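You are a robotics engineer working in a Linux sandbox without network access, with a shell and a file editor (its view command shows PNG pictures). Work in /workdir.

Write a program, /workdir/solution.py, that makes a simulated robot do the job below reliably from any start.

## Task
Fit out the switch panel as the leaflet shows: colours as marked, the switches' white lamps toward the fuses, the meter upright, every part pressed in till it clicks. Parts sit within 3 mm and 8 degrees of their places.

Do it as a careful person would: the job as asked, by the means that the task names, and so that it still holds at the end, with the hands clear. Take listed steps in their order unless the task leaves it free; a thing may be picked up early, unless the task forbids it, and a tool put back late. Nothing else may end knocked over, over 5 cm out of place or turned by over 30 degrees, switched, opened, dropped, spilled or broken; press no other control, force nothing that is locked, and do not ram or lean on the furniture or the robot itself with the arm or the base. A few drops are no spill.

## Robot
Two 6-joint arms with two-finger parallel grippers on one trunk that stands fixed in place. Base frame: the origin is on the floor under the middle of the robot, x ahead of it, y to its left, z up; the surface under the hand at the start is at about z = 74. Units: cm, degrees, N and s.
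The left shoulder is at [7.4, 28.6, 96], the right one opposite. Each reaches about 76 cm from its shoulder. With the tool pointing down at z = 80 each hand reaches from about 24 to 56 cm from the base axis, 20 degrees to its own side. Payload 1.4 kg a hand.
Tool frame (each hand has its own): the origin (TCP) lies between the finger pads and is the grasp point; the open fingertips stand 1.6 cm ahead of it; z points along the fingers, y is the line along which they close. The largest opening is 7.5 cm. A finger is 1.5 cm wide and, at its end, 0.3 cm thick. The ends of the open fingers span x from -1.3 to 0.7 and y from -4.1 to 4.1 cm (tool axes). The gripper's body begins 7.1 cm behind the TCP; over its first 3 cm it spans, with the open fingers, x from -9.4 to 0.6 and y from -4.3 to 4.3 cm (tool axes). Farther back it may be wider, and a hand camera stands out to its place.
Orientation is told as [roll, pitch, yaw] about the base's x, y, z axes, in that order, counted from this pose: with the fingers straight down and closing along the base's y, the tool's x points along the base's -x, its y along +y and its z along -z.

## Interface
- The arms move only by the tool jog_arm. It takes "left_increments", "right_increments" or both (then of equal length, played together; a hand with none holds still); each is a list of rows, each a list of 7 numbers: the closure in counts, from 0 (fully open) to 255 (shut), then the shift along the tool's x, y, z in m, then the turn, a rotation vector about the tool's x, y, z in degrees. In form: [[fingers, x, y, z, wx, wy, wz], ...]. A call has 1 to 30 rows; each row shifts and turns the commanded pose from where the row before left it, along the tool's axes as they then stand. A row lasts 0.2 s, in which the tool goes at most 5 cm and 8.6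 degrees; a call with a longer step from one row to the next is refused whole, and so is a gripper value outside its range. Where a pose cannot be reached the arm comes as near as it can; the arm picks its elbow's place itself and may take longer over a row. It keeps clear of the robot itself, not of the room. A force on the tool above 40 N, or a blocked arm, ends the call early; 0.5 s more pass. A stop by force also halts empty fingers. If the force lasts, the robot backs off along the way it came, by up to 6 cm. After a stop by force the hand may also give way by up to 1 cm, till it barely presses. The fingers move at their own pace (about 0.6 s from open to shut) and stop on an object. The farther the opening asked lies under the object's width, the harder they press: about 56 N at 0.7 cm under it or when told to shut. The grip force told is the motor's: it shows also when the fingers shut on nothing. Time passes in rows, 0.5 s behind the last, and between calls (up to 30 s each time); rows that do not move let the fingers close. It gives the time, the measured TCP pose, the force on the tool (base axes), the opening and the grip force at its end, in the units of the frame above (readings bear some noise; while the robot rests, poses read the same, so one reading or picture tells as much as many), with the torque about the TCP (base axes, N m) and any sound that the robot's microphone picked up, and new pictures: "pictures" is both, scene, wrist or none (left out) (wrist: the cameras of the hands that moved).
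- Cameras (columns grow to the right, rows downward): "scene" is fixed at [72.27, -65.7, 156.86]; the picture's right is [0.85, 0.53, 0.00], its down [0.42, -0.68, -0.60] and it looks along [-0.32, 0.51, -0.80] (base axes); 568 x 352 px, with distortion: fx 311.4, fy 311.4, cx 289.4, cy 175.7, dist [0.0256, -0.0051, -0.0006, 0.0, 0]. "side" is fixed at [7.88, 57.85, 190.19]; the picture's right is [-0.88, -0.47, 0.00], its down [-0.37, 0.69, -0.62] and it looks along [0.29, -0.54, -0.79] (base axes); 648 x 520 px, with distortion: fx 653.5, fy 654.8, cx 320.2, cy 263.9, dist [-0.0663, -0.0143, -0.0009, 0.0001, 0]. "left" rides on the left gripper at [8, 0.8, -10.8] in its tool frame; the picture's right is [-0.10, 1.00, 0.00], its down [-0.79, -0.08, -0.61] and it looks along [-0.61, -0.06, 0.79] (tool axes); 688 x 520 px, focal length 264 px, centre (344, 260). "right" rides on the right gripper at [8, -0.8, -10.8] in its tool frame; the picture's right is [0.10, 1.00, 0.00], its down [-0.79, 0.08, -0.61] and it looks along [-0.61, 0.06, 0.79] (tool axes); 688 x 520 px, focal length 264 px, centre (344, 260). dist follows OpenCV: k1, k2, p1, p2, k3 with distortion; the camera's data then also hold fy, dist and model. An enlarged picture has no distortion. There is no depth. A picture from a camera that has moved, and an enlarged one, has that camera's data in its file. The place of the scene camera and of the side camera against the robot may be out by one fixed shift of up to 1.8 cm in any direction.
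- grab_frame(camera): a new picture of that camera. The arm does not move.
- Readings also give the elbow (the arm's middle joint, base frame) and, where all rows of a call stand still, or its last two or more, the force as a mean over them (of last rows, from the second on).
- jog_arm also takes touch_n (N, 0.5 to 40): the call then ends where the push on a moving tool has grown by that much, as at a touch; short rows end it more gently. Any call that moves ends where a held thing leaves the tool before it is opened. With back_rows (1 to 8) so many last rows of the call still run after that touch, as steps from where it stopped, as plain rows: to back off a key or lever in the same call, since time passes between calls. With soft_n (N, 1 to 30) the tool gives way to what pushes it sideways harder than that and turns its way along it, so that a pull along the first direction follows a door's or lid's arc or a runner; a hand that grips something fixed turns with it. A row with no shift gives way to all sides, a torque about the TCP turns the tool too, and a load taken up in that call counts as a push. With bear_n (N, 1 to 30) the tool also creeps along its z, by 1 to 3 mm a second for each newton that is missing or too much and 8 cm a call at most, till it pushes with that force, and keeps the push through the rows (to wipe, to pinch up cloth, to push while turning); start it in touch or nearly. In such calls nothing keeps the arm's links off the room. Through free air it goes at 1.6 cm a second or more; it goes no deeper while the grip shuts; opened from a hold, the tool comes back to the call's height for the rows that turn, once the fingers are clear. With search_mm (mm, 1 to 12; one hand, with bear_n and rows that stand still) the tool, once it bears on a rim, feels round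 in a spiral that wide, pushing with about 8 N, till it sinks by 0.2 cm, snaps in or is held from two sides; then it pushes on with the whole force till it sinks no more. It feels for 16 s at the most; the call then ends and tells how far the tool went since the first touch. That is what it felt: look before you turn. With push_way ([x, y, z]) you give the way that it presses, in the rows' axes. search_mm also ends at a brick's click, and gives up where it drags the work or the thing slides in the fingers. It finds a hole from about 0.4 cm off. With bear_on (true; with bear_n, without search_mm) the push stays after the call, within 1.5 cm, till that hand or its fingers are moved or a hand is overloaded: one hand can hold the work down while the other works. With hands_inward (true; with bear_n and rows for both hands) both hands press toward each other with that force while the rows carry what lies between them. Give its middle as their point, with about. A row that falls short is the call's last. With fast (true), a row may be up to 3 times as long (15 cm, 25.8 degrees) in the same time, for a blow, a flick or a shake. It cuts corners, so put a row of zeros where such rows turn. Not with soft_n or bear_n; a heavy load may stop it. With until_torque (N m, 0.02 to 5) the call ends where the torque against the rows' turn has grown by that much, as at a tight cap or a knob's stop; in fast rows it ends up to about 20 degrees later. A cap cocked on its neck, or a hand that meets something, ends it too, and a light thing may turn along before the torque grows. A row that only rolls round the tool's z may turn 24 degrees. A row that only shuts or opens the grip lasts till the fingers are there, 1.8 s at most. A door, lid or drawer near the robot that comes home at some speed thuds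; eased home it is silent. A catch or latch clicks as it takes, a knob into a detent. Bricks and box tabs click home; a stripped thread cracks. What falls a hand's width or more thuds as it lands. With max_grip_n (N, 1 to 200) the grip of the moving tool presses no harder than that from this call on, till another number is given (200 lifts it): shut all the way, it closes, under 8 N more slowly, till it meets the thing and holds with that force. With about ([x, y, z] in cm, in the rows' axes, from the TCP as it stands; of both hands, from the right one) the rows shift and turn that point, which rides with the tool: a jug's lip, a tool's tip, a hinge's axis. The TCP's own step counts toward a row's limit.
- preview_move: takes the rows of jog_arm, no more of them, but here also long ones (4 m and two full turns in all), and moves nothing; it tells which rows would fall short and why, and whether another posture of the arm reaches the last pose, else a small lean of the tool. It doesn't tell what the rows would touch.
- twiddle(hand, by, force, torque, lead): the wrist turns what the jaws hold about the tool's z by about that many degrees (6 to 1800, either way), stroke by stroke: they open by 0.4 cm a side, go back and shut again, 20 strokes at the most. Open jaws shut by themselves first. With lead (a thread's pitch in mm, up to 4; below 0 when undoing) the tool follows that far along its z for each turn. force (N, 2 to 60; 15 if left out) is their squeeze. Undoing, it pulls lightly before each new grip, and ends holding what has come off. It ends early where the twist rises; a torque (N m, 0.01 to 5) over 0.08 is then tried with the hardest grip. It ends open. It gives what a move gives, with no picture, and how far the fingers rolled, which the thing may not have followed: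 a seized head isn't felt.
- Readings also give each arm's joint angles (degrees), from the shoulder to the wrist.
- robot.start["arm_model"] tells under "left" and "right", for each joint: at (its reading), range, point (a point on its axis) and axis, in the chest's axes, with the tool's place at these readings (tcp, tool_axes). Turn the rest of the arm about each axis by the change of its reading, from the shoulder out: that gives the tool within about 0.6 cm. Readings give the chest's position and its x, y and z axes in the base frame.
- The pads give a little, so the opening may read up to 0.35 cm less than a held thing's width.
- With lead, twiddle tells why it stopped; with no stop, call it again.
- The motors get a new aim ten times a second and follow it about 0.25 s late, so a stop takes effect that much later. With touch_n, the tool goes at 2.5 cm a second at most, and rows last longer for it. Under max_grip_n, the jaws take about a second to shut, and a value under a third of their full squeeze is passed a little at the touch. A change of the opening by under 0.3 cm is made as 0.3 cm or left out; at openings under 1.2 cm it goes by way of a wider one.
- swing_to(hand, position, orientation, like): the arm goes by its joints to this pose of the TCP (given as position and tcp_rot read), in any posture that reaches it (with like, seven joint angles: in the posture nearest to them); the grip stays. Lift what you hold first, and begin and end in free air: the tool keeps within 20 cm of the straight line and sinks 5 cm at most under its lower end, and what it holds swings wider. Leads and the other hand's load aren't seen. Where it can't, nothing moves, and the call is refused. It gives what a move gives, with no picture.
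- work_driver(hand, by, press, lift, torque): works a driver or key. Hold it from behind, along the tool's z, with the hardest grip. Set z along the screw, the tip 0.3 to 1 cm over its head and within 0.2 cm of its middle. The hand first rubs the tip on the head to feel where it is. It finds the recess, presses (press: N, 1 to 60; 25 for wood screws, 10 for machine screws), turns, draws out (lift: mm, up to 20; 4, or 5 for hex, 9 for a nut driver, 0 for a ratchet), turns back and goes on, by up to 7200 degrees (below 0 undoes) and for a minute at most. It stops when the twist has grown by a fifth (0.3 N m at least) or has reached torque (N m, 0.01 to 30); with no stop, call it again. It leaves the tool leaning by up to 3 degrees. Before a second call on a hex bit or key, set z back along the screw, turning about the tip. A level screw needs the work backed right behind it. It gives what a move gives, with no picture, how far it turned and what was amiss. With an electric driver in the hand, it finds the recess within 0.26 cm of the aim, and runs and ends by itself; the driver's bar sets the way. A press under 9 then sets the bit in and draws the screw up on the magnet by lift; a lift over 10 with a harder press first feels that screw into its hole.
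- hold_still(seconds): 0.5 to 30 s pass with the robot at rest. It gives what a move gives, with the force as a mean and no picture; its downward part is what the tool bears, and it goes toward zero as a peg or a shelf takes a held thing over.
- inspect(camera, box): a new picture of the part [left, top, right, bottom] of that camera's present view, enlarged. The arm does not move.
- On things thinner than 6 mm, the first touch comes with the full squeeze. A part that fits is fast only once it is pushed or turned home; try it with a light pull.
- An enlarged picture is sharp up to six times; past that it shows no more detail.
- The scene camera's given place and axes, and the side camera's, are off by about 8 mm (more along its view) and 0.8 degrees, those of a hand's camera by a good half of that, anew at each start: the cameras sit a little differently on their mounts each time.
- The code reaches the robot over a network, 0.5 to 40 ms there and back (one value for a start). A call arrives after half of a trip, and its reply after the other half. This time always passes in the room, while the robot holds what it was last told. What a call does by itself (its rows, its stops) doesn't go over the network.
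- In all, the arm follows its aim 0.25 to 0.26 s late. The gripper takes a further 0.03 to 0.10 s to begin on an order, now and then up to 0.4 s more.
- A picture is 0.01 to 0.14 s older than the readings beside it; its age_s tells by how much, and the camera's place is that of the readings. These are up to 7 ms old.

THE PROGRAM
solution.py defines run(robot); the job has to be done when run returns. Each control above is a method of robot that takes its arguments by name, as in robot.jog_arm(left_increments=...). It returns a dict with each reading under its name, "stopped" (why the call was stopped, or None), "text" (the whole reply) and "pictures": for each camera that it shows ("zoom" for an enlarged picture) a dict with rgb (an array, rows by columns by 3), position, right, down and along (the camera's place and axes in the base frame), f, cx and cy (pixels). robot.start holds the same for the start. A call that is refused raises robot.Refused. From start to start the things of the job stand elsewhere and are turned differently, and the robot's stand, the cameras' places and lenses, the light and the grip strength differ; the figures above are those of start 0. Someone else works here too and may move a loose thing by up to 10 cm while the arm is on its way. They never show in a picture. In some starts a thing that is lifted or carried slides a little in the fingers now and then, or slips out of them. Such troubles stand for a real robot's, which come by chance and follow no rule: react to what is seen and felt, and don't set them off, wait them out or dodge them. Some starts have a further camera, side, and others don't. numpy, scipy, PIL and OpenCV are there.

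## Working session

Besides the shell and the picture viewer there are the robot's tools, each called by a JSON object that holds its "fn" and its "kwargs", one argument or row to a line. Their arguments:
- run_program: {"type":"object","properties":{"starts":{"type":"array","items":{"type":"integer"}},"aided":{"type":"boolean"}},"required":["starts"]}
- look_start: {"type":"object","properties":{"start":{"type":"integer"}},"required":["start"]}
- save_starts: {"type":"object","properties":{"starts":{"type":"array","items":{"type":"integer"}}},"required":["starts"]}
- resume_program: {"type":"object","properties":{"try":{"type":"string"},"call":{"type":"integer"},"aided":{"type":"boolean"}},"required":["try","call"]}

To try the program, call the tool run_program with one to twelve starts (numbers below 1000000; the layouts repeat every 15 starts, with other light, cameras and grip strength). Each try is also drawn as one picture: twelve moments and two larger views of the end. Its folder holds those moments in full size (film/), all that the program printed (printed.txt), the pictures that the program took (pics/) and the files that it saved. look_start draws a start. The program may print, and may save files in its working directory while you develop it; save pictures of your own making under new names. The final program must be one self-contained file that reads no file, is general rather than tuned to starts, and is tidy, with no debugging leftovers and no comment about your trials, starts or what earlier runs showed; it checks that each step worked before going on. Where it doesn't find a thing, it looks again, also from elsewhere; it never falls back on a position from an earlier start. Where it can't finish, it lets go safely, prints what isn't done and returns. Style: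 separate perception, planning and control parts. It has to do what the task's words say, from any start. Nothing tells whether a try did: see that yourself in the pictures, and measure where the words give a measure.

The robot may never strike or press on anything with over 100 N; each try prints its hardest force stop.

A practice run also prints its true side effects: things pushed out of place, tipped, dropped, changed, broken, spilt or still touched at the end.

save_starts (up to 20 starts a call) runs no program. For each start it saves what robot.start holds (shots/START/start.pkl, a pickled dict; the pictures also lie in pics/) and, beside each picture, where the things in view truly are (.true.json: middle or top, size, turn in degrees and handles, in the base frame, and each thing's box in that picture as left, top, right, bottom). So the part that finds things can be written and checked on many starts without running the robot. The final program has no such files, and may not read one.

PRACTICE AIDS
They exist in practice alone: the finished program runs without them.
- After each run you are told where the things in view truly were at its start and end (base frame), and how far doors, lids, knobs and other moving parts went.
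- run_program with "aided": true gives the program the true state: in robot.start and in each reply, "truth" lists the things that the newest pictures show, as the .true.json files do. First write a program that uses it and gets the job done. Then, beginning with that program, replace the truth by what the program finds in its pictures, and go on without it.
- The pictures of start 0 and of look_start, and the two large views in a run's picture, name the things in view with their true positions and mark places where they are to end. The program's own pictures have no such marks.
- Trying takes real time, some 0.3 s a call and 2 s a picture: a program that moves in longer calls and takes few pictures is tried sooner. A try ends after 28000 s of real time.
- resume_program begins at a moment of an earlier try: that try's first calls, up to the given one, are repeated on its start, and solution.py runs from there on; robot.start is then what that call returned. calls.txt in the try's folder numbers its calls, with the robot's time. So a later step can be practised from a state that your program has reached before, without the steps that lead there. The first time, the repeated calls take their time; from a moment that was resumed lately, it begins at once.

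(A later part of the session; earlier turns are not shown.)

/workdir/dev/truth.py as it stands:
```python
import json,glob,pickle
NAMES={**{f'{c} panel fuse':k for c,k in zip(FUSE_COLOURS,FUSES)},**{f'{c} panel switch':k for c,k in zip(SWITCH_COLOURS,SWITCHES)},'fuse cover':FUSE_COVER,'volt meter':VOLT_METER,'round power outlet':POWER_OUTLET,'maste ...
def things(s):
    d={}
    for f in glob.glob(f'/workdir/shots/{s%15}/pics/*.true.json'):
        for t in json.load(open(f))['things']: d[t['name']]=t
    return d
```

```bash
cd /workdir; cat src/h_control.py src/i_looking.py
```

```text
# =============================================================================================
# Control: one arm
# =============================================================================================

FRICTION_LAG = np.array([0.35, 1.15, 0.45, 0.75, 0.55, 0.5])     # degrees a joint trails its aim
SAG = np.array([0, 0, 0.3, 0, 0, 0])                             # degrees it settles below its aim
SHAKE = 2 * FRICTION_LAG * [1, 1, -1, -1, 1, 1]
YIELD = np.array([0.01, 0.033, 0.033, 0.35, 0.4, 0.4])           # degrees a N m of a push, unread
NO_FORCE = np.zeros(3)


class Setback(Exception):
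    """A step did not work out."""


class Arm:
    """Drives one arm in joint space, and keeps track of what it has been told.

    The joints are soft: an aim beyond a contact is a force, and a shake frees them of friction.
    """

    def __init__(self, robot, hand, pair):
        self.robot, self.hand, self.pair = robot, hand, pair
        self.chain = Chain(robot.start, hand)
        self.wood = WOOD
        self.closure = 0
        self.grip = None
        self.clicks = 0
        self.note(robot.start)
        self.aim = self.q

    def note(self, reply):
        self.reply = reply
        self.q = self.chain.read_joints(reply)
        self.opening = reply[self.hand + "_opening"]

    @property
    def tool(self):
        return self.chain.tool(self.q)

    def reset_aim(self):
        """Makes the last joint readings the robot's aim, whatever it was before."""
        self.aim = np.clip(self.q, JOINT_LOW - 1, JOINT_HIGH + 1)
        T = self.chain.nominal(self.aim)
        angles = Rotation.from_matrix(T[:3, :3] @ TOOL_DOWN).as_euler("xyz", degrees=True)
        try:
            self.note(self.robot.swing_to(hand=self.hand, position=T[:3, 3].tolist(),
                                          orientation=angles.tolist(),
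                                          like=list(self.reply[self.hand + "_joint angles"])))
        except self.robot.Refused as refusal:
            print(f"The {self.hand} arm keeps its aim: {refusal}")

    def play(self, aims, **options):
        """Runs through joint aims, one a row."""
        if not np.all(np.isfinite(aims)):
            raise Setback("a pose is out of reach")
        for first in range(0, len(aims), 30):
            chunk = np.array(aims[first:first + 30])
            poses = self.chain.nominal(np.r_[[self.aim], chunk])
            rows = [[int(self.closure), *(step[3:] / 100).tolist(), *step[:3].tolist()]
                    for step in twist_of(inv(poses[:-1]) @ poses[1:])]
            reply = self.robot.jog_arm(**{self.hand + "_increments": rows}, **options)
            self.note(reply)
            self.aim = chunk[-1]
            self.clicks += "snap" in reply["text"] or "click" in reply["text"]
            if reply["stopped"] or "out of reach" in reply["text"]:
                for arm in self.pair.values():
                    arm.note(reply)
                    arm.reset_aim()
                raise Setback(reply["stopped"] or "a pose is out of reach")

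    def paced(self, waypoints, step):
        """Aims along straight legs in joint space, at most step cm and 2 step degrees apart."""
        if not np.all(np.isfinite(waypoints)):
            raise Setback("a pose is out of reach")
        legs = zip([self.aim] + list(waypoints), waypoints)
        path = np.concatenate([[self.aim]] + [np.linspace(a, b, 61)[1:] for a, b in legs])
        poses = self.chain.nominal(path)
        moves = twist_of(inv(poses[:-1]) @ poses[1:])
        effort = np.r_[0, np.cumsum(np.maximum(np.linalg.norm(moves[:, :3], axis=1) / 2,
                                               np.linalg.norm(moves[:, 3:], axis=1)) / step + 1e-9)]
        count = int(effort[-1]) + 2
        weights = np.minimum(np.minimum(np.arange(count), np.arange(count)[::-1]) + 1, 2)
        marks = np.cumsum(weights) / weights.sum() * effort[-1]
        return list(np.stack([np.interp(marks, effort, joint) for joint in path.T], axis=1))

    def move(self, waypoints, settle=True, step=3.8):
        """Goes through joint angles in free air."""
        aims = self.paced([q - SAG for q in waypoints], step)
        self.play(aims + [aims[-1] + (-1) ** i * (1 - i / 12) * SHAKE for i in range(13 * settle)])

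    def aim_for(self, T, force=NO_FORCE, point=None):
        """The aim at which the tool, standing at T, pushes with this force at a point."""
        q = self.chain.joints_for(T)
        load = torques(self.chain, q, T[:3, 3] if point is None else point, force)
        return q + load * (1 / STIFFNESS + YIELD) - SAG

    def pushing_tool(self, force, point):
        """The tool's pose while it pushes so."""
        return self.chain.tool(self.q - YIELD * torques(self.chain, self.q, point, force))

    def glide(self, legs, shake=0.5, rest=6):
        """Goes slowly through pairs of an aim and a number of rows, under a shake that dies away."""
        aims = [self.aim]
        for aim, rows in legs:
            aims += list(np.linspace(aims[-1], aim, rows + 1)[1:])
        shakes = np.r_[np.full(len(aims) - 1, shake), np.linspace(shake, 0, rest + 1)[1:]]
        aims = aims[1:] + [aims[-1]] * rest
        self.play([aim + (-1) ** i * size * SHAKE for i, (aim, size) in enumerate(zip(aims, shakes))])

    def slide_to(self, T, force=NO_FORCE, point=None, pace=0.4):
        """Takes the tool along a straight line, and ends pushing with a force."""
        start = self.chain.tool(self.aim + SAG)
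        change = np.r_[rotvec(T[:3, :3] @ start[:3, :3].T), T[:3, 3] - start[:3, 3]]
        rows = int(max(np.linalg.norm(change[3:]) / pace, np.linalg.norm(change[:3]) / 3)) + 3
        between = [about(start[:3, 3], nudge(change * k / rows)) @ start for k in range(1, rows)]
        aims = [self.aim_for(tool) for tool in between]
        legs = [(aim, 1) for aim in aims if np.all(np.isfinite(aim))]
        self.glide(legs + [(self.aim_for(T), rows - len(legs)), (self.aim_for(T, force, point), 3)])

    def reach(self, T, tolerance=0.1):
        """Slides the tool to a pose in free air, and makes up for what the readings say it misses."""
        self.slide_to(T)
        for _ in range(2):
            miss = self.chain.joints_for(T) - self.q
            if np.linalg.norm(apply(self.tool, TIP) - apply(T, TIP)) < tolerance:
                break
            self.glide([(self.aim + 0.7 * np.clip(miss, -FRICTION_LAG, FRICTION_LAG), 2)], shake=0.8, rest=8)

    def bear_down(self, touch, point, travel):
        """Presses on a point that may sink so far: harder and harder till a click, at last in jabs."""
        clicks, top, force = self.clicks, point[2], 3

        def aim(force):
            return self.aim_for(shift(point) @ touch.stance, -force * EZ, point)

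        self.slide_to(shift(point) @ touch.stance, -force * EZ, point)
        for harder in np.linspace(force, touch.strength, 8)[1:]:
            sunk = top - (self.pushing_tool(-force * EZ, point) @ inv(touch.stance))[2, 3]
            point, force = np.r_[point[:2], top - np.clip(sunk, 0, travel)], harder
            self.glide([(aim(force), 3)], shake=0.25, rest=3)
            if self.clicks > clicks:
                break
        for jab in ([7, 7], [7, 14, 14, 7]):
            if self.clicks == clicks:
                self.play([aim(force + extra) for extra in jab + [0]])
        self.glide([(aim(0), 3 + int(force / 4))], shake=0, rest=1)

    def set_opening(self, opening, **options):
        self.closure = round(255 * np.clip(1 - opening / WIDEST, 0, 1))
        self.play([self.aim] * 3, **options)

    def view(self, picture):
        lens = np.array([[picture["f"], 0, picture["cx"] - 0.5], [0, picture["f"], picture["cy"] - 0.5],
                         [0, 0, 1]])
        tool = self.tool
        return View(np.asarray(picture["rgb"]), lens, tool @ self.chain.mount, self.wood,
                    hand_blinds(tool, self.opening))

    def framing(self):
        """The geometry of the camera's whole view from here, without taking a picture."""
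        return self.view(self.robot.start["pictures"][self.hand])

    def look(self):
        return self.view(self.robot.grab_frame(camera=self.hand)["pictures"][self.hand])

    def look_at(self, points, border=8):
        """An enlarged view of these points."""
        whole = self.framing()
        pixels = np.clip(whole.project(points), 0, whole.size)
        middle = (pixels.min(axis=0) + pixels.max(axis=0)) / 2
        zoom = np.clip(np.min(whole.size / (np.ptp(pixels, axis=0) + 2 * border)), 1.05, 6)
        half = whole.size / zoom / 2
        middle = np.clip(middle, half, whole.size - half)
        box = np.r_[np.ceil(middle - half), np.floor(middle + half)].astype(int).tolist()
        return self.view(self.robot.inspect(camera=self.hand, box=box)["pictures"]["zoom"])
# =============================================================================================
# The job: going about and looking
# =============================================================================================

PARKED = {hand: np.array([SIDE[hand] * 35, -12, 88, 72, 0, 0]) for hand in HANDS}
BENCH = np.array([[x, y, TABLE + 0.3] for x in np.arange(24, 80, 1.5) for y in np.arange(-64, 48, 2.0)])
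PANEL_SPOTS = np.array([[x, y, 0] for x in (-13.5, -8, 0, 8, 13.5) for y in (-6.8, 6.8)], float)


class Lookout:
    """Moves the arms through free air, one at a time, and keeps the scene up to date."""

    def __init__(self, robot):
        self.arms = {}
        self.arms.update({hand: Arm(robot, hand, self.arms) for hand in HANDS})
        self.chains = [arm.chain for arm in self.arms.values()]
        self.scene = Scene()
        self.active = None

    def park(self):
        if self.active:
            self.go(self.active, PARKED[self.active.hand], settle=False)
            self.active = None

    def room(self, arm):
        load = apply(arm.grip.pose, arm.grip.kind.skin) if arm.grip else None
        return Room(arm.chain, self.scene.bodies(), arm.opening, load)

    def go(self, arm, q, settle=True):
        """Takes an arm to these joint angles, after the other has made room."""
        if self.active is not arm:
            self.park()
            self.active = arm
        route = self.room(arm).route(arm.aim + SAG, q) if joint_margin(q) >= 0 else None
        if route is None:
            raise Setback("there is no free way")
        arm.move(route, settle, step=2.5 if arm.grip else 3.8)

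    def viewpoints(self, arm, points, distances, elevations, without=None):
        """Free joint angles from which the hand's camera shows these points, and the shares shown."""
        q = gazes(arm.chain, points.mean(axis=0), distances, elevations, range(0, 360, 30))
        q = q[self.room(arm).gap(q) > 3]
        blinds = self.scene.blinds(without) if without else []
        shares = in_sight(arm.chain, q, points, blinds, arm.opening, arm.framing()).mean(axis=1)
        kept = shares >= max(0.88 * shares.max(initial=0), 0.4)
        return q[kept], shares[kept]

    def overlook(self, arm, x, y):
        """A wide view of the bench around a place, from high above and from the arm's side."""
        target = np.array([x, y, TABLE])
        way = heading(arm.chain.base[:3, 3] - target)
        q = gazes(arm.chain, target, (34, 40, 46), (50, 60, 70, 80), [way], [18])
        q = q[self.room(arm).gap(q) > 5]
        if not len(q):
            raise Setback("there is no viewpoint")
        eyes = apply(arm.chain.tool(q), arm.chain.mount[:3, 3])
        self.go(arm, q[np.argmin(np.abs(q[:, 5]) + 3 * np.linalg.norm(eyes - target - 42 * EZ, axis=1))])
        return arm.look()

    def stand_by(self):
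        """Draws both arms in, and has each camera learn the bench's colour."""
        for arm in self.arms.values():
            arm.reset_aim()
            arm.move([PARKED[arm.hand]], settle=False)
        for arm in self.arms.values():
            arm.wood = wood_colour(self.overlook(arm, 45, SIDE[arm.hand] * 25).rgb)
            self.sight_fingertips(arm)

    def seek_panel(self):
        for y, hand in ((0, "right"), (0, "left"), (-25, "right"), (25, "left")):
            fit = find_panel(self.overlook(self.arms[hand], 50, y))
            if fit:
                self.scene.panel = levelled(fit.pose)
                return
        raise Setback("the panel is not to be seen")

    def sight_panel(self, arm, lost):
        guess = self.scene.panel
        for anew in (lost, True):
            if anew:
                fit = find_panel(arm.look())
                guess = fit.pose if fit else guess
            view = arm.look_at(apply(guess, PANEL.vertices), 14)
            fit = fit_shape(PANEL, guess, [view], [4, 4, 4, 3, 3, 3],
                            (1.5, 1, 0.7, 0.4, 0.25, 0.15, 0.08, 0.06))
            if fit.share > 0.6 and fit.count > 250:
                return Sighting(arm.chain, arm.q, fit)
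        return None

    def sight_fingertips(self, arm):
        for side in {-1, 1} - {np.sign(tip[1]) for tip, _ in arm.chain.fingertips}:
            tip = np.array([0.6, side * (arm.opening / 2 + 0.185), 1.58])
            ray = find_fingertip(arm.look_at(apply(arm.tool, [tip])), arm.tool, tip)
            if ray is not None:
                arm.chain.fingertips.append((tip, ray))

    def calibrate_arms(self):
        """Has each arm view the panel from many sides; again if the sightings do not agree."""
        for _ in range(3):
            self.seek_panel()
            sightings = []
            for arm in self.arms.values():
                known = []
                choices, _ = self.viewpoints(arm, apply(self.scene.panel, PANEL_SPOTS), (19, 26, 33), (42, 60, 78))
                for _ in range(14):
                    q = most_telling(arm.chain, known, choices)
                    choices = choices[np.abs(choices - q).max(axis=1) > 1]
                    self.go(arm, q)
                    sighting = self.sight_panel(arm, lost=not known)
                    self.sight_fingertips(arm)
                    if sighting:
                        known.append(q)
                        sightings.append(sighting)
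                        self.scene.panel = calibrate(sightings, self.scene.panel)
                    if len(known) == 10:
                        break
            if sum(sighting.miss(self.scene.panel) < 0.6 for sighting in sightings) >= 17:
                return
        raise Setback("the arms could not be calibrated")

    def survey_furniture(self):
        """Finds the leaflet and the wooden block."""
        scene, views = self.scene, []
        for places in (((62, 32), (62, 5), (62, -15), (66, -45)), ((45, -45), (40, -10), (40, 5), (42, 35))):
            views += [self.overlook(self.arms["left" if y > 0 else "right"], x, y) for x, y in places]
            leaflet = find_leaflet(views)
            if leaflet is not None:
                scene.others[LEAFLET] = leaflet
                wooden_block = find_wooden_block(views, scene.blinds(without=WOODEN_BLOCK))
                if wooden_block is not None:
                    scene.others[WOODEN_BLOCK] = wooden_block
                    return
        if LEAFLET not in scene.others:
            raise Setback("the leaflet is not to be seen")

    def search_views(self, interest):
        """Wide views, one after another, each of the most that is still of interest on the bench."""
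        blinds, choices = self.scene.blinds(), []
        for arm in self.arms.values():
            foot = arm.chain.base[:3, 3]
            q = np.concatenate([gazes(arm.chain, np.array([x, foot[1] + y, TABLE]), [34], (55, 75), range(0, 360, 45), [18])
                                for x in (32, 44, 56, 66) for y in range(-30, 31, 12)])
            q = q[self.room(arm).gap(q) > 4]
            q = q[::len(q) // 250 + 1]
            eyes = apply(arm.chain.tool(q), arm.chain.mount[:3, 3])
            sights = (in_sight(arm.chain, q, BENCH, blinds, arm.opening, arm.framing())
                      * ramp(np.linalg.norm(BENCH - eyes[:, None], axis=2), 60, 38))
            choices += zip([arm] * len(q), q, sights)
        while True:
            arm, q, sight = max(choices, key=lambda choice: choice[2] @ interest * (1 + 0.4 * (choice[0] is self.active)))
            interest = interest * 0.05 ** sight
            try:
                self.go(arm, q)
                yield arm, arm.look()
            except Setback as setback:
                print(f"A viewpoint is left out: {setback}")
                yield arm, None

    def seek(self, kinds, near=None, count=14):
        """Searches the bench for these parts, first around a place where they may be."""
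        scene, examined = self.scene, []
        interest = np.ones(len(BENCH)) if near is None else 1 / (1 + np.sum((BENCH - near)[:, :2] ** 2, axis=1) / 60) ** 2
        for arm, view in itertools.islice(self.search_views(interest), count):
            colours = {colour for kind in kinds if kind not in scene.loose for colour in kind.colours}
            blinds = [body.planes for body in scene.part_bodies() + scene.furniture([LEAFLET])]
            for colour, place, on_wood in find_blobs(view, colours, blinds) if view else ():
                missing = [kind for kind in kinds if kind not in scene.loose and colour in kind.colours]
                on_panel = ray_entry(scene.tops()[0][1], view.eye, place[None], 0.5)[0] < 1
                if (missing and np.linalg.norm(place - view.eye) < 58
                        and (near is not None and colour != "black" if on_panel else on_wood)
                        and gap_to(scene.part_bodies(), np.r_[place, 0][None]) > 0.5
                        and sum(c == colour and np.linalg.norm(p - place) < 2 for c, p in examined) < 3):
                    examined.append((colour, place))
                    self.examine(arm, missing, place, 2)
            if all(kind in scene.loose for kind in kinds):
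                return

    def examine(self, arm, kinds, place, slack):
        """Takes an enlarged picture of a place, and notes the part that lies there."""
        reach = 1.2 * max(kind.shape.radius for kind in kinds) + slack
        view = arm.look_at(place + corners([-reach, -reach, 0], [reach, reach, 1]) * [0.8, 0.8, 1])
        blinds = self.scene.blinds(without=kinds[0])
        finding = recognise(kinds, view.with_blinds(blinds), place, slack, self.scene.tops())
        if finding:
            self.scene.loose[finding.kind] = grounded(finding.kind, finding.pose)
        return finding

    def close_views(self, kind, points, elevations, count=3):
        """Gives a hand that sees these points: where it stands, and then from one new side after another."""
        arm, choices = self.active, []
        if arm and np.linalg.norm(arm.framing().eye - points.mean(axis=0)) < 25 and np.mean(
                arm.framing().with_blinds(self.scene.blinds(without=kind)).shows(points, 20, 0.2)) > 0.75:
            yield arm
        for arm in self.arms.values():
            q, shares = self.viewpoints(arm, points, (18, 26, 36), elevations, without=kind)
            ways = apply(arm.chain.tool(q), arm.chain.mount[:3, 3]) - points.mean(axis=0)
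            costs = (np.abs(q - arm.q).max(axis=1) / 60 + np.linalg.norm(ways, axis=1) / 10 - 6 * shares
                     + 1.5 * (arm is not self.active))
            choices += zip(costs, [arm] * len(q), q, ways)
        for _ in range(count if choices else 0):
            _, arm, q, way = min(choices, key=lambda choice: choice[0])
            choices = [(cost + 3 * (angle_between(way, other) < 35), *rest, other) for cost, *rest, other in choices]
            self.go(arm, q)
            yield arm

    def measure(self, kind):
        """Finds out how a loose part lies, beginning where it is expected."""
        scene = self.scene
        expected = scene.loose.pop(kind, None)
        if expected is not None:
            scene.lost[kind] = apply(expected, kind.shape.centre)
        near = scene.lost.get(kind)
        if near is not None:
            points = near + corners([-2, -2, 0], [2, 2, 0.5]) if expected is None else apply(expected, kind.skin)
            for arm in self.close_views(kind, points[points[:, 2] > TABLE + 0.2], (55, 70, 85), count=1):
                if expected is not None:
                    view = arm.look_at(apply(expected, kind.corners), 14).with_blinds(scene.blinds())
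                    finding = best_of(track(kind, T, view) for T in either_way(kind, expected))
                    if finding.share > 0.8 and finding.sure and finding.in_sight > 0.6:
                        scene.loose[kind] = grounded(kind, finding.pose)
                        return
                if self.examine(arm, [kind], near, 3.5):
                    return
        self.seek([kind], near)
        if kind not in scene.loose:
            raise Setback(f"the {kind.name} is not to be seen")

    def measure_fitted(self, kind):
        """Finds out how a part stands in its place, and tells whether it is there."""
        scene = self.scene
        place = scene.panel @ scene.fitted[kind]
        points = apply(place, kind.skin)
        for arm in self.close_views(kind, points[points[:, 2] > points[:, 2].max() - 0.3], (40, 55)):
            reach = kind.shape.radius + 3
            view = arm.look_at(place[:3, 3] + corners([-reach, -reach, 0.8], [reach, reach, 2]))
            panel = near_panel(scene.panel, view.with_blinds(body.planes for body in scene.part_bodies()))
            if panel is None:
                panel = near_panel(scene.panel, arm.look().with_blinds(body.planes for body in scene.part_bodies()))
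            if panel is None:
                self.seek_panel()
                raise Setback("the panel is not where it was")
            scene.panel = levelled(panel)
            finding = plugged_finding(kind, panel, view.with_blinds(scene.blinds(without=kind)))
            if finding.sure:
                scene.fitted[kind] = inv(panel) @ finding.pose
                return True
        return False
```

```bash
cd /workdir; cat src/j_handling.py src/k_job.py; cat dev/spy.py dev/cache2.py dev/log.py
```

```text
# =============================================================================================
# The job: handling a part
# =============================================================================================


class Handler:
    """Picks parts up, sets them down, drags them, puts them in and presses them home."""

    def __init__(self, lookout):
        self.lookout, self.scene = lookout, lookout.scene
        self.arms, self.chains = lookout.arms, lookout.chains

    def hover(self, arm, tool, height):
        """Brings the tool to stand this high over a pose."""
        q = arm.chain.joints_for(tool)
        if joint_margin(q) < 0:
            raise Setback("a pose is out of reach")
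        self.lookout.go(arm, self.lookout.room(arm).raised(q, height))
        arm.reset_aim()

    def lift(self, arm, height):
        arm.slide_to(arm.chain.tool(self.lookout.room(arm).raised(arm.q, height)), pace=0.7)

    def sight_part(self, arm, kind, expected, least=0.15):
        """The pose of a loose part as the hand over it sees it, if at least this share is in sight."""
        view = arm.look_at(apply(expected, kind.corners), 14).with_blinds(self.scene.blinds(without=kind))
        finding = track(kind, expected, view)
        if finding.sure:
            return finding.pose
        if finding.in_sight > least and (finding.support < 0.1 or finding.share < 0.5):
            raise Setback(f"the {kind.name} is not where it was")
        return expected

    def sight_panel(self, arm, kind):
        """The panel's pose as the hand over a part's place sees it; None if it had to be sought."""
        scene = self.scene
        blinds = [body.planes for body in scene.part_bodies()]
        if arm.grip:
            blinds.append(moved_planes(arm.tool @ arm.grip.pose, arm.grip.kind.hull))
        around = apply(scene.panel @ kind.mouth, corners([-7, -5, 0], [7, 5, 0]))
        for look in (lambda: arm.look_at(around), arm.look):
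            panel = near_panel(scene.panel, look().with_blinds(blinds))
            if panel is not None:
                scene.panel = levelled(panel)
                return panel
        self.lookout.seek_panel()
        return None

    def pick(self, arm, kind, transfer):
        """Takes a part from the bench and lifts it."""
        part, grasp, fingers = transfer.start, transfer.grasp, hand_balls(transfer.opening)
        height = apply(part, kind.corners)[:, 2].max() + 0.9 - TABLE - height_of(carried(part @ grasp, fingers))
        arm.set_opening(transfer.opening)
        self.hover(arm, part @ grasp, height)
        part = self.sight_part(arm, kind, part)
        if np.linalg.norm((apply(part @ grasp, TIP) - apply(arm.tool, TIP))[:2]) > 0.25:
            arm.slide_to(shift(height * EZ) @ part @ grasp)
        for _ in range(2):
            above = max(0.15 - height_of(carried(part @ grasp, fingers)), 0)
            arm.reach(shift(above * EZ) @ part @ grasp)
            part = self.sight_part(arm, kind, part)
            miss = np.linalg.norm(apply(part @ grasp, TIP) + above * EZ - apply(arm.tool, TIP))
            if miss < 0.18:
                break
        if miss > 0.5:
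            raise Setback(f"the fingers do not get round the {kind.name}")
        if kind.flat:
            arm.slide_to(shift(-height_of(carried(part @ grasp, fingers)) * EZ) @ part @ grasp, -1.0 * EZ)
        arm.grip = Grip(kind, pinched(kind, inv(arm.tool) @ part, grasp), transfer.width, transfer.opening)
        arm.set_opening(0, max_grip_n=kind.squeeze)
        self.scene.lost[kind] = apply(self.scene.loose.pop(kind), kind.shape.centre)
        self.lift(arm, 3)
        self.check_grip(arm)

    def check_grip(self, arm):
        """Makes sure that the hand has the part, and finds how it sits there."""
        grip, tool = arm.grip, arm.tool
        if arm.opening < 0.5 * grip.width - 0.1:
            self.scene.lost[grip.kind], arm.grip = apply(tool, TIP) * [1, 1, 0] + (TABLE + 0.6) * EZ, None
            raise Setback(f"the {grip.kind.name} is not in the hand")
        view = arm.look_at(apply(tool @ grip.pose, grip.kind.corners), 14)
        finding = held_finding(grip.kind, tool @ grip.pose, view, tool)
        if finding.sure:
            grip.pose = inv(tool) @ finding.pose

    def release(self, arm):
        """Eases off, lets the part go and lifts the hand. Gives the part's pose."""
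        part, opening = arm.tool @ arm.grip.pose, max(arm.grip.opening, arm.opening + 2 * JAW_ROOM)
        height = apply(part, arm.grip.kind.corners)[:, 2].max() + 1 - apply(arm.tool, TIP)[2]
        arm.glide([(arm.aim_for(arm.tool), 3)], shake=0, rest=1)
        arm.grip = None
        arm.set_opening(opening)
        self.lift(arm, max(height, 1.5))
        return part

    def put_down(self, arm, goal=None):
        """Sets the held part down on the table, in this pose if that can be done."""
        grip = arm.grip
        for _ in range(3):
            goal = resting_goal(self.chains, arm.chain, self.scene, grip, goal)
            if goal is None:
                raise Setback(f"there is no place for the {grip.kind.name}")
            if np.linalg.norm((grip.tools(goal) - arm.tool)[:2, 3]) < 0.8 and arm.tool[2, 3] < grip.tools(goal)[2, 3] + 3:
                break
            self.hover(arm, grip.tools(goal), 1.2)
            self.check_grip(arm)
        arm.slide_to(grip.tools(goal), -1.5 * EZ, apply(goal, grip.kind.shape.centre))
        self.scene.loose[grip.kind] = settled(grip.kind, self.release(arm))

    def free_hand(self, arm):
        """After a setback: lifts the hand clear, and sets down what it still holds."""
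        if arm is self.lookout.active:
            self.lift(arm, 2.5)
        if arm.grip:
            self.check_grip(arm)
            self.put_down(arm)

    def insert(self, arm):
        """Starts the held part into its place, and leaves it standing there."""
        grip, kind = arm.grip, arm.grip.kind
        for attempt in range(4):
            tool = grip.tools(self.scene.panel @ kind.mouth)
            eye_height = (tool @ arm.chain.mount)[2, 3] - self.scene.panel[2, 3]
            self.hover(arm, tool, max(2.2 if kind.over else 1.0, 4.5 - eye_height))
            self.check_grip(arm)
            panel = self.sight_panel(arm, kind)
            if panel is None:
                continue
            mouth = panel @ kind.mouth
            ways = entries(arm.chain, self.scene.bodies(), grip, mouth)
            if not ways:
                raise Setback(f"the {kind.name} sits badly in the hand")
            depth = self.enter(arm, mouth, ways[attempt % len(ways)])
            if depth > 0.35:
                self.release(arm)
                self.scene.fitted[kind] = kind.mouth @ shift(-depth * EZ)
                return
            self.lift(arm, 1.0)
        raise Setback(f"the {kind.name} does not find its way in")

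    def enter(self, arm, mouth, way):
        """Tries a way in with a light push, and tells how deep the part got."""
        grip, point = arm.grip, mouth[:3, 3]

        def aim(T, force):
            return arm.aim_for(grip.tools(mouth @ T), -force * EZ, point)

        def part(force):
            return inv(mouth) @ arm.pushing_tool(-force * EZ, point) @ grip.pose

        arm.reach(grip.tools(mouth @ shift(0.3 * EZ) @ way.first))
        arm.glide([(aim(shift(-0.15 * EZ) @ way.first, 1), 8), (aim(way.swept, 2), 12)], rest=8)
        place = (part(2) @ inv(way.tilt))[:3, 3] * [1, 1, 0] + 0.03 * way.way
        arm.glide([(aim(shift(place) @ way.last, 2), 12)])
        return -part(2)[2, 3]

    def drag(self, kind, touch):
        """Drags a part over the table with the fingertips on its top."""
        arm, part = self.arms[touch.hand], self.scene.loose[kind]
        arm.set_opening(0, max_grip_n=10)
        self.hover(arm, shift(touch.point) @ touch.stance, 1.2)
        part = self.sight_part(arm, kind, part)
        point = top_of(kind, part)
        arm.reach(shift(point + 0.3 * EZ) @ touch.stance)
        arm.slide_to(shift(point) @ touch.stance, -3 * EZ, point)
        path = point + np.linspace(0, touch.way, int(np.linalg.norm(touch.way) / 0.35) + 2)
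        force = 1.5 * unit(touch.way) - 3 * EZ
        arm.glide([(arm.aim_for(shift(place) @ touch.stance, force, place), 1) for place in path], shake=0.3)
        self.scene.loose[kind] = shift((arm.tool @ inv(touch.stance))[:3, 3] * [1, 1, 0] - point * [1, 1, 0]) @ part
        self.lift(arm, 2.5)

    def press(self, kind):
        """Presses a part that stands in its place till it clicks, or with all the arm's strength."""
        scene = self.scene
        touch = pressing_touch(self.chains, scene, kind)
        if touch is None:
            raise Setback(f"there is no way to press the {kind.name}")
        arm = self.arms[touch.hand]
        arm.set_opening(kind.hollow, max_grip_n=10)
        self.hover(arm, shift(touch.point) @ touch.stance, 1.2)
        panel = self.sight_panel(arm, kind)
        if panel is None:
            raise Setback("the panel is not where it was")
        point = top_of(kind, panel @ scene.fitted[kind])
        arm.reach(shift(point + 0.4 * EZ) @ touch.stance)
        arm.bear_down(touch, point, max(scene.fitted[kind][2, 3] - kind.seat[2, 3], 0))
        self.lift(arm, 2.5)
# =============================================================================================
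# The job: from the first look to the last part
# =============================================================================================


class Job:
    """Takes the parts to their places in the leaflet's order, and gets over setbacks on the way."""

    def __init__(self, robot):
        self.lookout = Lookout(robot)
        self.handler = Handler(self.lookout)
        self.scene, self.chains, self.arms = self.lookout.scene, self.lookout.chains, self.lookout.arms
        self.troubles = (Setback, robot.Refused, ValueError)
        self.doubts = {kind: [] for kind in PARTS}
        self.presses = dict.fromkeys(PARTS, 0)
        self.clicked, self.done = set(), set()

    def attempt(self, step, *arguments):
        """Carries out a step and tells whether it worked; if not, the hands are freed."""
        try:
            step(*arguments)
            return True
        except self.troubles as trouble:
            print(f"Setback: {trouble}")
        for arm in sorted(self.arms.values(), key=lambda arm: arm is not self.lookout.active):
            for _ in range(3):
                try:
                    self.handler.free_hand(arm)
                    break
                except self.troubles as trouble:
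                    print(f"Setback: {trouble}")
        return False

    def survey(self):
        self.lookout.stand_by()
        self.lookout.calibrate_arms()
        self.lookout.survey_furniture()
        self.lookout.seek(PARTS)
        self.scene.surveyed = True

    def carry(self, kind, transfer):
        arm = self.arms[transfer.hand]
        self.doubts[kind].append(transfer)
        self.handler.pick(arm, kind, transfer)
        if transfer.purpose == "fit":
            self.handler.insert(arm)
        else:
            self.handler.put_down(arm, transfer.goal)
        self.doubts[kind].pop()

    def advance(self, kind, staged=False):
        """Takes a loose part one step toward its place, or a neighbour out of the way."""
        self.lookout.measure(kind)
        move = next_move(self.chains, self.scene, kind, self.doubts[kind], staged)
        if move is None:
            for other in neighbours(self.scene, kind):
                self.lookout.measure(other)
                move = next_move(self.chains, self.scene, other, self.doubts[other], staged=True)
                if move is not None:
                    kind = other
                    break
        if move is None:
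            raise Setback(f"there is no way to take the {kind.name}")
        if isinstance(move, Touch):
            self.handler.drag(kind, move)
        else:
            self.carry(kind, move)

    def clear_ahead(self):
        """Fetches the parts that those before them, once in the panel, would put out of reach."""
        for kind in PARTS[1:]:
            for _ in range(3):
                if not shut_in(self.chains, self.scene, kind):
                    break
                self.attempt(self.advance, kind, True)

    def push_home(self, kind):
        """Looks how a part stands in its place, and presses it unless it is home."""
        seen = self.lookout.measure_fitted(kind)
        proud = self.scene.fitted[kind][2, 3] - kind.seat[2, 3]
        if kind in self.clicked and (proud < 0.25 or not seen or self.presses[kind] > 1):
            self.done.add(kind)
        elif not seen:
            self.scene.lost[kind] = apply(self.scene.panel @ self.scene.fitted.pop(kind), kind.shape.centre)
        elif proud < 0.15 and self.presses[kind] > 1:
            self.done.add(kind)
        else:
            self.presses[kind] += 1
            self.handler.press(kind)

    def fit(self, kind):
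        for _ in range(16):
            clicks = sum(arm.clicks for arm in self.arms.values())
            self.attempt(self.push_home if kind in self.scene.fitted else self.advance, kind)
            if kind in self.scene.fitted and sum(arm.clicks for arm in self.arms.values()) > clicks:
                self.clicked.add(kind)
            if kind in self.done:
                return

    def work(self):
        if any(self.attempt(self.survey) for _ in range(3)):
            self.clear_ahead()
            for kind in PARTS:
                if kind is not FUSE_COVER or self.done.issuperset(FUSES):
                    self.fit(kind)
        self.attempt(self.lookout.park)
        return [kind for kind in PARTS if kind not in self.done]


def run(robot):
    left_over = Job(robot).work()
    if left_over:
        print("Not done: " + ", ".join(kind.name for kind in left_over))
    else:
        print("All parts are in the panel and pressed home.")
import traceback,re
SHOTS=[];T0=time.time();CLOCK=[0];KEEP=False;CALLS=[0];WAIT=[0]
def _draw(view,shape,T,txt):
    pts,n,px,sc,f=find_edges(shape,T,view,.06);im=np.ascontiguousarray(view.rgb[:,:,::-1]);u=view.project(apply(T,pts)) if len(pts) else []
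    for a,b,g in zip(u,px,f): cv2.circle(im,tuple(np.round(a*8).astype(int)),10,(0,255,0) if g and np.linalg.norm(a-b)<2 else (255,0,255),-1,cv2.LINE_AA,3)
    cv2.putText(im,txt,(3,500),0,.8,(0,255,255),2);n=len(SHOTS);SHOTS.append(txt);cv2.imwrite(f'f{n:03d}.jpg',im,[1,80]);return n
def _spy(name,viewarg,guess=None):
    f=globals()[name]
    def g(*a,**k):
        t=time.time();r=f(*a,**k);v=a[viewarg]
        if isinstance(r,Finding):
            d=twist_of(inv(a[guess])@r.pose) if guess else twist_of(inv(a[1]@r.kind.seat)@r.pose) if name[0]=='p' else np.r_[r.pose[2,:3],r.pose[:3,3]]
            n=_draw(v,r.kind.shape,r.pose,f'{name[:5]} {r.support:.2f} {r.share:.2f} {r.in_sight:.1f}');print(f'   f{n} {name[:5]} {r.kind.name} su{r.support:.2f} sh{r.share:.2f} in{r.in_sight:.1f}',d,'' if r.sure else 'UNSURE')
            if KEEP or not r.sure or r.share<.8: pickle.dump((name,r.kind.name,pack(v),[x for x in a if isinstance(x,np.ndarray)]),open(f'f{n:03d}.pkl','wb'))
        elif name=='near_panel':
            n=_draw(v,PANEL,a[0] if r is None else r,'panel');print(f'   f{n} panel','UNSURE' if r is None else twist_of(inv(a[0])@r))
            if r is None: pickle.dump((name,None,pack(v),[a[0]]),open(f'f{n:03d}.pkl','wb'))
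        else:
            n=len(SHOTS);SHOTS.append(0);cv2.imwrite(f'f{n:03d}.jpg',v.rgb[:,:,::-1],[1,80]);print(f'   f{n} {name} none',[k.name for k in a[0]],a[2])
            pickle.dump((name,[k.name for k in a[0]],pack(v),a[2:]),open(f'f{n:03d}.pkl','wb'))
        return r
    globals()[name]=g
_spy('track',2,1);_spy('held_finding',2,1);_spy('plugged_finding',2);_spy('near_panel',1);_spy('recognise',1)
def stamp(): return f'[{CLOCK[0]:.0f}s c{CALLS[0]} r{time.time()-T0:.0f} p{time.process_time():.0f}]'
def _wrap(cls,name,info=lambda *a:'',after=None):
    f=getattr(cls,name)
    def g(self,*a,**k):
        if info: print(stamp(),name,info(self,*a))
        r=f(self,*a,**k)
        if after: print('   ->',after(self,r,*a))
        return r
    setattr(cls,name,g)
class Counted:
    def __init__(s,r): s._r=r
    def __getattr__(s,n):
        f=getattr(s._r,n)
        if n in('start','Refused'): return f
        def g(**k):
            r=f(**k);CALLS[0]+=1;CLOCK[0]=r.get('time',CLOCK[0])
            x=[l[:150] for l in r['text'].split('\n') if l and not l.startswith(('left_','right_','chest','time','stops so')) and 'joints allow a turn' not in l]
            if n=='jog_arm' and x: print('   TEXT',x)
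            return r
        return g
def state(J):
    sc=J.scene;nm=lambda d:{k.name:v for k,v in d.items()}
    return dict(panel=sc.panel,loose=nm(sc.loose),fitted=nm(sc.fitted),lost=nm(sc.lost),others=[sc.others.get(LEAFLET),sc.others.get(WOODEN_BLOCK)],surveyed=sc.surveyed,done=[k.name for k in J.done],clicked=[k.name for k in J.clicked],active=J.lookout.active and J.lookout.active.hand,
        arms={h:dict(errors=a.chain.errors,wood=a.wood,closure=a.closure,aim=a.aim,given=a.chain.given_mount,foot=a.chain.foot,grip=a.grip and (a.grip.kind.name,a.grip.pose,a.grip.width,a.grip.opening)) for h,a in J.arms.items()})
STATES={}
_att=Job.attempt
def _attempt(J,step,*a):
    STATES[CALLS[0]]=state(J);pickle.dump(STATES,open('states.pkl','wb'))
    def logged(*a):
        try: step(*a)
        except Exception as e:
            if not isinstance(e,Setback): print('EXCEPTION',traceback.format_exc())
            raise
    print(stamp(),'STEP',step.__name__,*[getattr(x,'name',x) for x in a])
    return _att(J,logged,*a)
Job.attempt=_attempt
_wrap(Job,'carry',lambda s,k,t:f'{k.name} {t.purpose} {t.hand} w{t.width:.2f} lean{tilt_of(t.start@t.grasp):.0f}>{tilt_of(t.goal@t.grasp):.0f} at{t.start[:2,3]} to{t.goal[:2,3]} tip{apply(t.grasp,TIP)}')
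_wrap(Job,'fit',None,lambda s,r,k:f'RESULT {k.name} done={k in s.done} clicked={k in s.clicked} presses={s.presses[k]} proud={s.scene.fitted[k][2,3]-k.seat[2,3] if k in s.scene.fitted else 9:.2f} panel{s.scene.panel[:2,3]} {heading(s.scene.panel[:3,0]):.1f}')
_wrap(Handler,'pick',None,lambda s,r,a,k,t:f'picked open{a.opening:.2f} vs plan {twist_of(a.grip.pose@t.grasp)}')
_wrap(Handler,'put_down');_wrap(Handler,'insert');_wrap(Handler,'drag',lambda s,k,t:f'{k.name} {t.hand} {t.point} {t.way} lean{tilt_of(t.stance):.0f}')
_wrap(Handler,'enter',None,lambda s,r,a,m,w:f'enter {w.way[:2]} depth{r:.2f} rel{twist_of(inv(m)@a.tool@a.grip.pose)} lean{tilt_of(a.tool):.0f}')
_wrap(Lookout,'seek',lambda s,k,*a:f'{len(k)} {a}',lambda s,r,k,*a:f'missing {[x.name for x in k if x not in s.scene.loose]}')
_wrap(Lookout,'seek_panel');_wrap(Lookout,'survey_furniture',after=lambda s,r:[T[:2,3] for T in s.scene.others.values()])
PUSH=[]
_pt=Arm.pushing_tool
def _pt2(s,F,p):
    r=_pt(s,F,p);PUSH.append(f'{np.linalg.norm(F):.0f}:{apply(r,TIP)[2]:.2f}');return r
Arm.pushing_tool=_pt2
_bd=Arm.bear_down
def _bd2(s,t,p,tr):
    PUSH.clear();c=s.clicks
    try: _bd(s,t,p,tr)
    finally: print(f'   press {s.hand} lean{tilt_of(t.stance):.0f} str{t.strength:.0f} top{p[2]:.2f} travel{tr:.2f} clicks{s.clicks-c}',*PUSH)
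Arm.bear_down=_bd2
_re=Arm.reach
def _re2(s,T,**k):
    _re(s,T,**k);m=apply(s.tool,TIP)-apply(T,TIP)
    if np.linalg.norm(m)>.2: print('   reach miss',m)
Arm.reach=_re2
_cal=calibrate;LASTCAL=[]
def calibrate(sightings,panel):
    r=_cal(sightings,panel);LASTCAL[:]=sightings
    if len(sightings)==20: print('   calib miss',np.array([s.miss(r) for s in sightings]),r[:2,3])
    return r
_run=run
def run(robot):
    try: _run(Counted(robot))
    finally: print(stamp(),'END')
import os
KINDS={k.name:k for k in PARTS}
def start_number(robot):
    for s in range(15):
        st=pickle.load(open(f'/workdir/shots/{s}/start.pkl','rb'))
        if np.allclose(st['right_position'],robot.start['right_position'],atol=.05) and np.allclose(st['left_position'],robot.start['left_position'],atol=.05): return s
def restore(J,st,resumed=False):
    sc=J.scene;nm=lambda d:{KINDS[k]:v for k,v in d.items()}
    sc.panel,sc.loose,sc.fitted,sc.lost,sc.surveyed=st['panel'],nm(st['loose']),nm(st['fitted']),nm(st['lost']),True
    sc.others={s:T for s,T in zip((LEAFLET,WOODEN_BLOCK),st['others']) if T is not None}
    J.done={KINDS[k] for k in st['done']};J.clicked={KINDS[k] for k in st['clicked']}
    for h,a in J.arms.items():
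        d=st['arms'][h];a.chain.given_mount,a.chain.foot=d['given'],d['foot'];a.chain.set_errors(np.r_[d['errors'],np.zeros(len(a.chain.SPREAD)-len(d['errors']))]);a.wood=d['wood']
        if resumed:
            a.closure,a.aim=d['closure'],d['aim'];a.note(a.robot.start)
            if d['grip']: a.grip=Grip(KINDS[d['grip'][0]],*d['grip'][1:])
        else: a.reset_aim();a.move([PARKED[h]],settle=False)
    if resumed and st['active']: J.lookout.active=J.arms[st['active']]
_survey=Job.survey
def _quick(J):
    s=start_number(J.arms['left'].robot);f=f'/workdir/dev/states/{s}.pkl'
    if os.path.exists(f): print('cached',s);restore(J,pickle.load(open(f,'rb')))
    else: _survey(J)
Job.survey=_quick
import pickle,time,builtins
np.set_printoptions(precision=2,suppress=True,linewidth=190)
LOG=open('log.txt','w')
def print(*a): builtins.print(*a,file=LOG,flush=True)
def pack(v): return (v.rgb,v.lens,v.camera,v.wood,v.blinds)
```

```bash
cd /workdir; ls runs | tail -5; ls runs/*24* | head; cat dev/lg.sh dev/seg.sh dev/t3.py dev/y4.py; for d in runs/*024*; do echo == $d; grep -A6 "carry.*fuse fetch" $d/log.txt | grep -E "carry|picked|Setback" | cut -c1-190; done
```

```text
024_start5
024_start7
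025_start0
025_start2
025_start5
runs/024_start0:
calls.txt
f000.jpg
f001.jpg
f002.jpg
f003.jpg
f003.pkl
f004.jpg
f005.jpg
f006.jpg
#!/bin/bash
# usage: dev/lg.sh run_dir [from-regex]
grep -v "^   TEXT \[\"\(left\|right\) joints allow a turn about the tool's z of: [^']*\"\(, 'stops so far: [^']*'\)\?\] None" runs/$1/log.txt | cut -c1-${W:-200} | sed -n "/${2:-.}/,\$p"
#!/bin/bash
# usage: seg.sh run from-regex to-regex
awk -v a="$2" -v b="$3" '$0~a{p=1} p{print} p&&$0~b{exit}' runs/$1/log.txt | cut -c1-${W:-170}
from dv import *
exec(open('truth.py').read())
def true_scene(s,rng):
    d=things(s);p=d['switch panel'];sc=Scene();sc.panel=panel_pose(*p['centre'][:2],p['yaw']);sc.surveyed=True
    for n,k in NAMES.items():
        if n not in d: print('missing',n);continue
        t=d[n];r=k.rests[1+rng.integers(2)] if 'switch' in n else k.rests[0]
        if 'switch' in n: T=turn(EZ,t['yaw']+90-heading(r[:3,1]))@r
        else: T=turn(EZ,t['yaw']-heading(r[:3,0]))@r
        sc.loose[k]=shift([*t['centre'][:2],TABLE])@T
    if 'fuse block' in d: t=d['fuse block'];sc.others[WOODEN_BLOCK]=pose(rot(t['yaw']*EZ),[*t['centre'][:2],TABLE])
    t=d.get('panel leaflet',dict(centre=[81,p['centre'][1]],yaw=-92));sc.others[LEAFLET]=pose(rot((t['yaw']+90)*EZ)@rot(90*EX),[*t['centre'][:2],TABLE])
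    return sc
if __name__=='__main__':
  for s in map(int,sys.argv[1:]):
    st=pickle.load(open(f'/workdir/shots/{s}/start.pkl','rb'));ch=[Chain(st,h) for h in HANDS];sc=true_scene(s,np.random.default_rng(s));B=[];t=time.time()
    for k in PARTS:
        sc.loose.pop(k,None);sc.fitted[k]=shift(.6*EZ)@k.seat;pr=pressing_touch(ch,sc,k)
        B.append('NONE' if pr is None else f'{pr.hand[0]}{tilt_of(pr.stance):.0f}:{pr.strength:.0f}'+(f'x{abs(pr.stance[:3,0]@sc.panel[:3,0]):.1f}' if k.flat or k is MASTER_KEY else ''))
        sc.fitted[k]=k.seat
    print(s,sc.panel[:2,3],round(time.time()-t),*B,flush=True)
def seen_pose(H,arm,kind,tag):
    p=H.sight_panel(arm,kind)
    if p is None: return
    v=arm.look_at(apply(arm.tool@arm.grip.pose,kind.corners),14);f=held_finding(kind,arm.tool@arm.grip.pose,v,arm.tool)
    print('  PROBE',tag,'vis',twist_of(inv(p@kind.mouth)@f.pose),'enc',twist_of(inv(MOUTH[0])@arm.tool@arm.grip.pose),'panel',(p@kind.mouth)[:3,3]-MOUTH[0][:3,3])
MOUTH=[0]
def _enter(H,arm,mouth,way):
    grip,point=arm.grip,mouth[:3,3];MOUTH[0]=mouth;kind=grip.kind
    aim=lambda T,force:arm.aim_for(grip.tools(mouth@T),-force*EZ,point)
    arm.reach(grip.tools(mouth@shift(.3*EZ)@way.first))
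    arm.glide([(aim(shift(-.15*EZ)@way.first,1),8),(aim(way.swept,2),12)],rest=8)
    sl=pose(way.last[:3,:3])
    arm.glide([(aim(shift([0,0,-.3])@sl,0.5),10)]);seen_pose(H,arm,kind,'d.3')
    for x,y in ((0,.5),(0,-.5),(.5,0),(-.5,0),(0,0)):
        arm.glide([(aim(shift([x,y,-.3])@sl,0),8)],shake=.7,rest=8);seen_pose(H,arm,kind,f'x{x} y{y}')
    for y,F in ((0,2),(.3,3),(-.3,3),(0,3),(0,6),(0,9),(0,12)):
        arm.glide([(aim(shift([0,y,-.6])@sl,F),8)],shake=.5);seen_pose(H,arm,kind,f'y{y} F{F}')
    arm.glide([(aim(shift([0,0,-.6])@sl,1),8)],shake=.3);seen_pose(H,arm,kind,'eased')
    return .6
Handler.enter=_enter
def _work(J):
    J.attempt(J.survey);n=0
    for k in sorted(FUSES,key=lambda k:J.scene.loose[k][0,3])[:2]:
        for _ in range(4):
            if k not in J.scene.fitted: J.attempt(J.advance,k)
        if k in J.scene.fitted:
            L=J.lookout;pl=J.scene.panel@k.mouth;arm=L.active
            for az in (90,270,180):
                q=gazes(arm.chain,pl[:3,3]+.5*EZ,(16,20),(20,30,40) if az!=180 else (75,85),(az-10,az,az+10));q=q[L.room(arm).gap(q)>2]
                if len(q):
                    try: L.go(arm,q[np.abs(q-arm.q).max(axis=1).argmin()]);v=arm.look_at(apply(pl,corners([-1.5,-1.5,-.5],[1.5,1.5,1.5])));cv2.imwrite(f's_{k.colour}_{az}.jpg',v.rgb[:,:,::-1])
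                    except Setback as e: print(e)
    return []
Job.work=_work
== runs/024_start0
== runs/024_start12
[574s c216 r530 p122] carry orange fuse fetch right w1.88 lean6>6 at[ 63.24 -30.76] to[ 32.38 -32.26] tip[0.04 0.   1.11]
Setback: the orange fuse is not where it was
[591s c224 r544 p124] carry orange fuse turn right w1.88 lean28>27 at[ 64.33 -30.99] to[ 33.5  -31.33] tip[ 0.   -0.08  0.95]
== runs/024_start2
== runs/024_start4
== runs/024_start5
== runs/024_start7
[442s c165 r405 p84] carry red fuse fetch right w1.90 lean21>21 at[57.96 -9.39] to[33.17  0.93] tip[-0.31  0.1   0.98]
Setback: stopped in row 3 (right hand): the held thing left the tool; the commanded pose is now the measured one
[506s c193 r451 p91] carry blue fuse fetch right w1.88 lean1>1 at[ 58.31 -13.95] to[32.22  0.53] tip[ 0.03 -0.03  1.51]
Setback: the fingers do not get round the blue fuse
```

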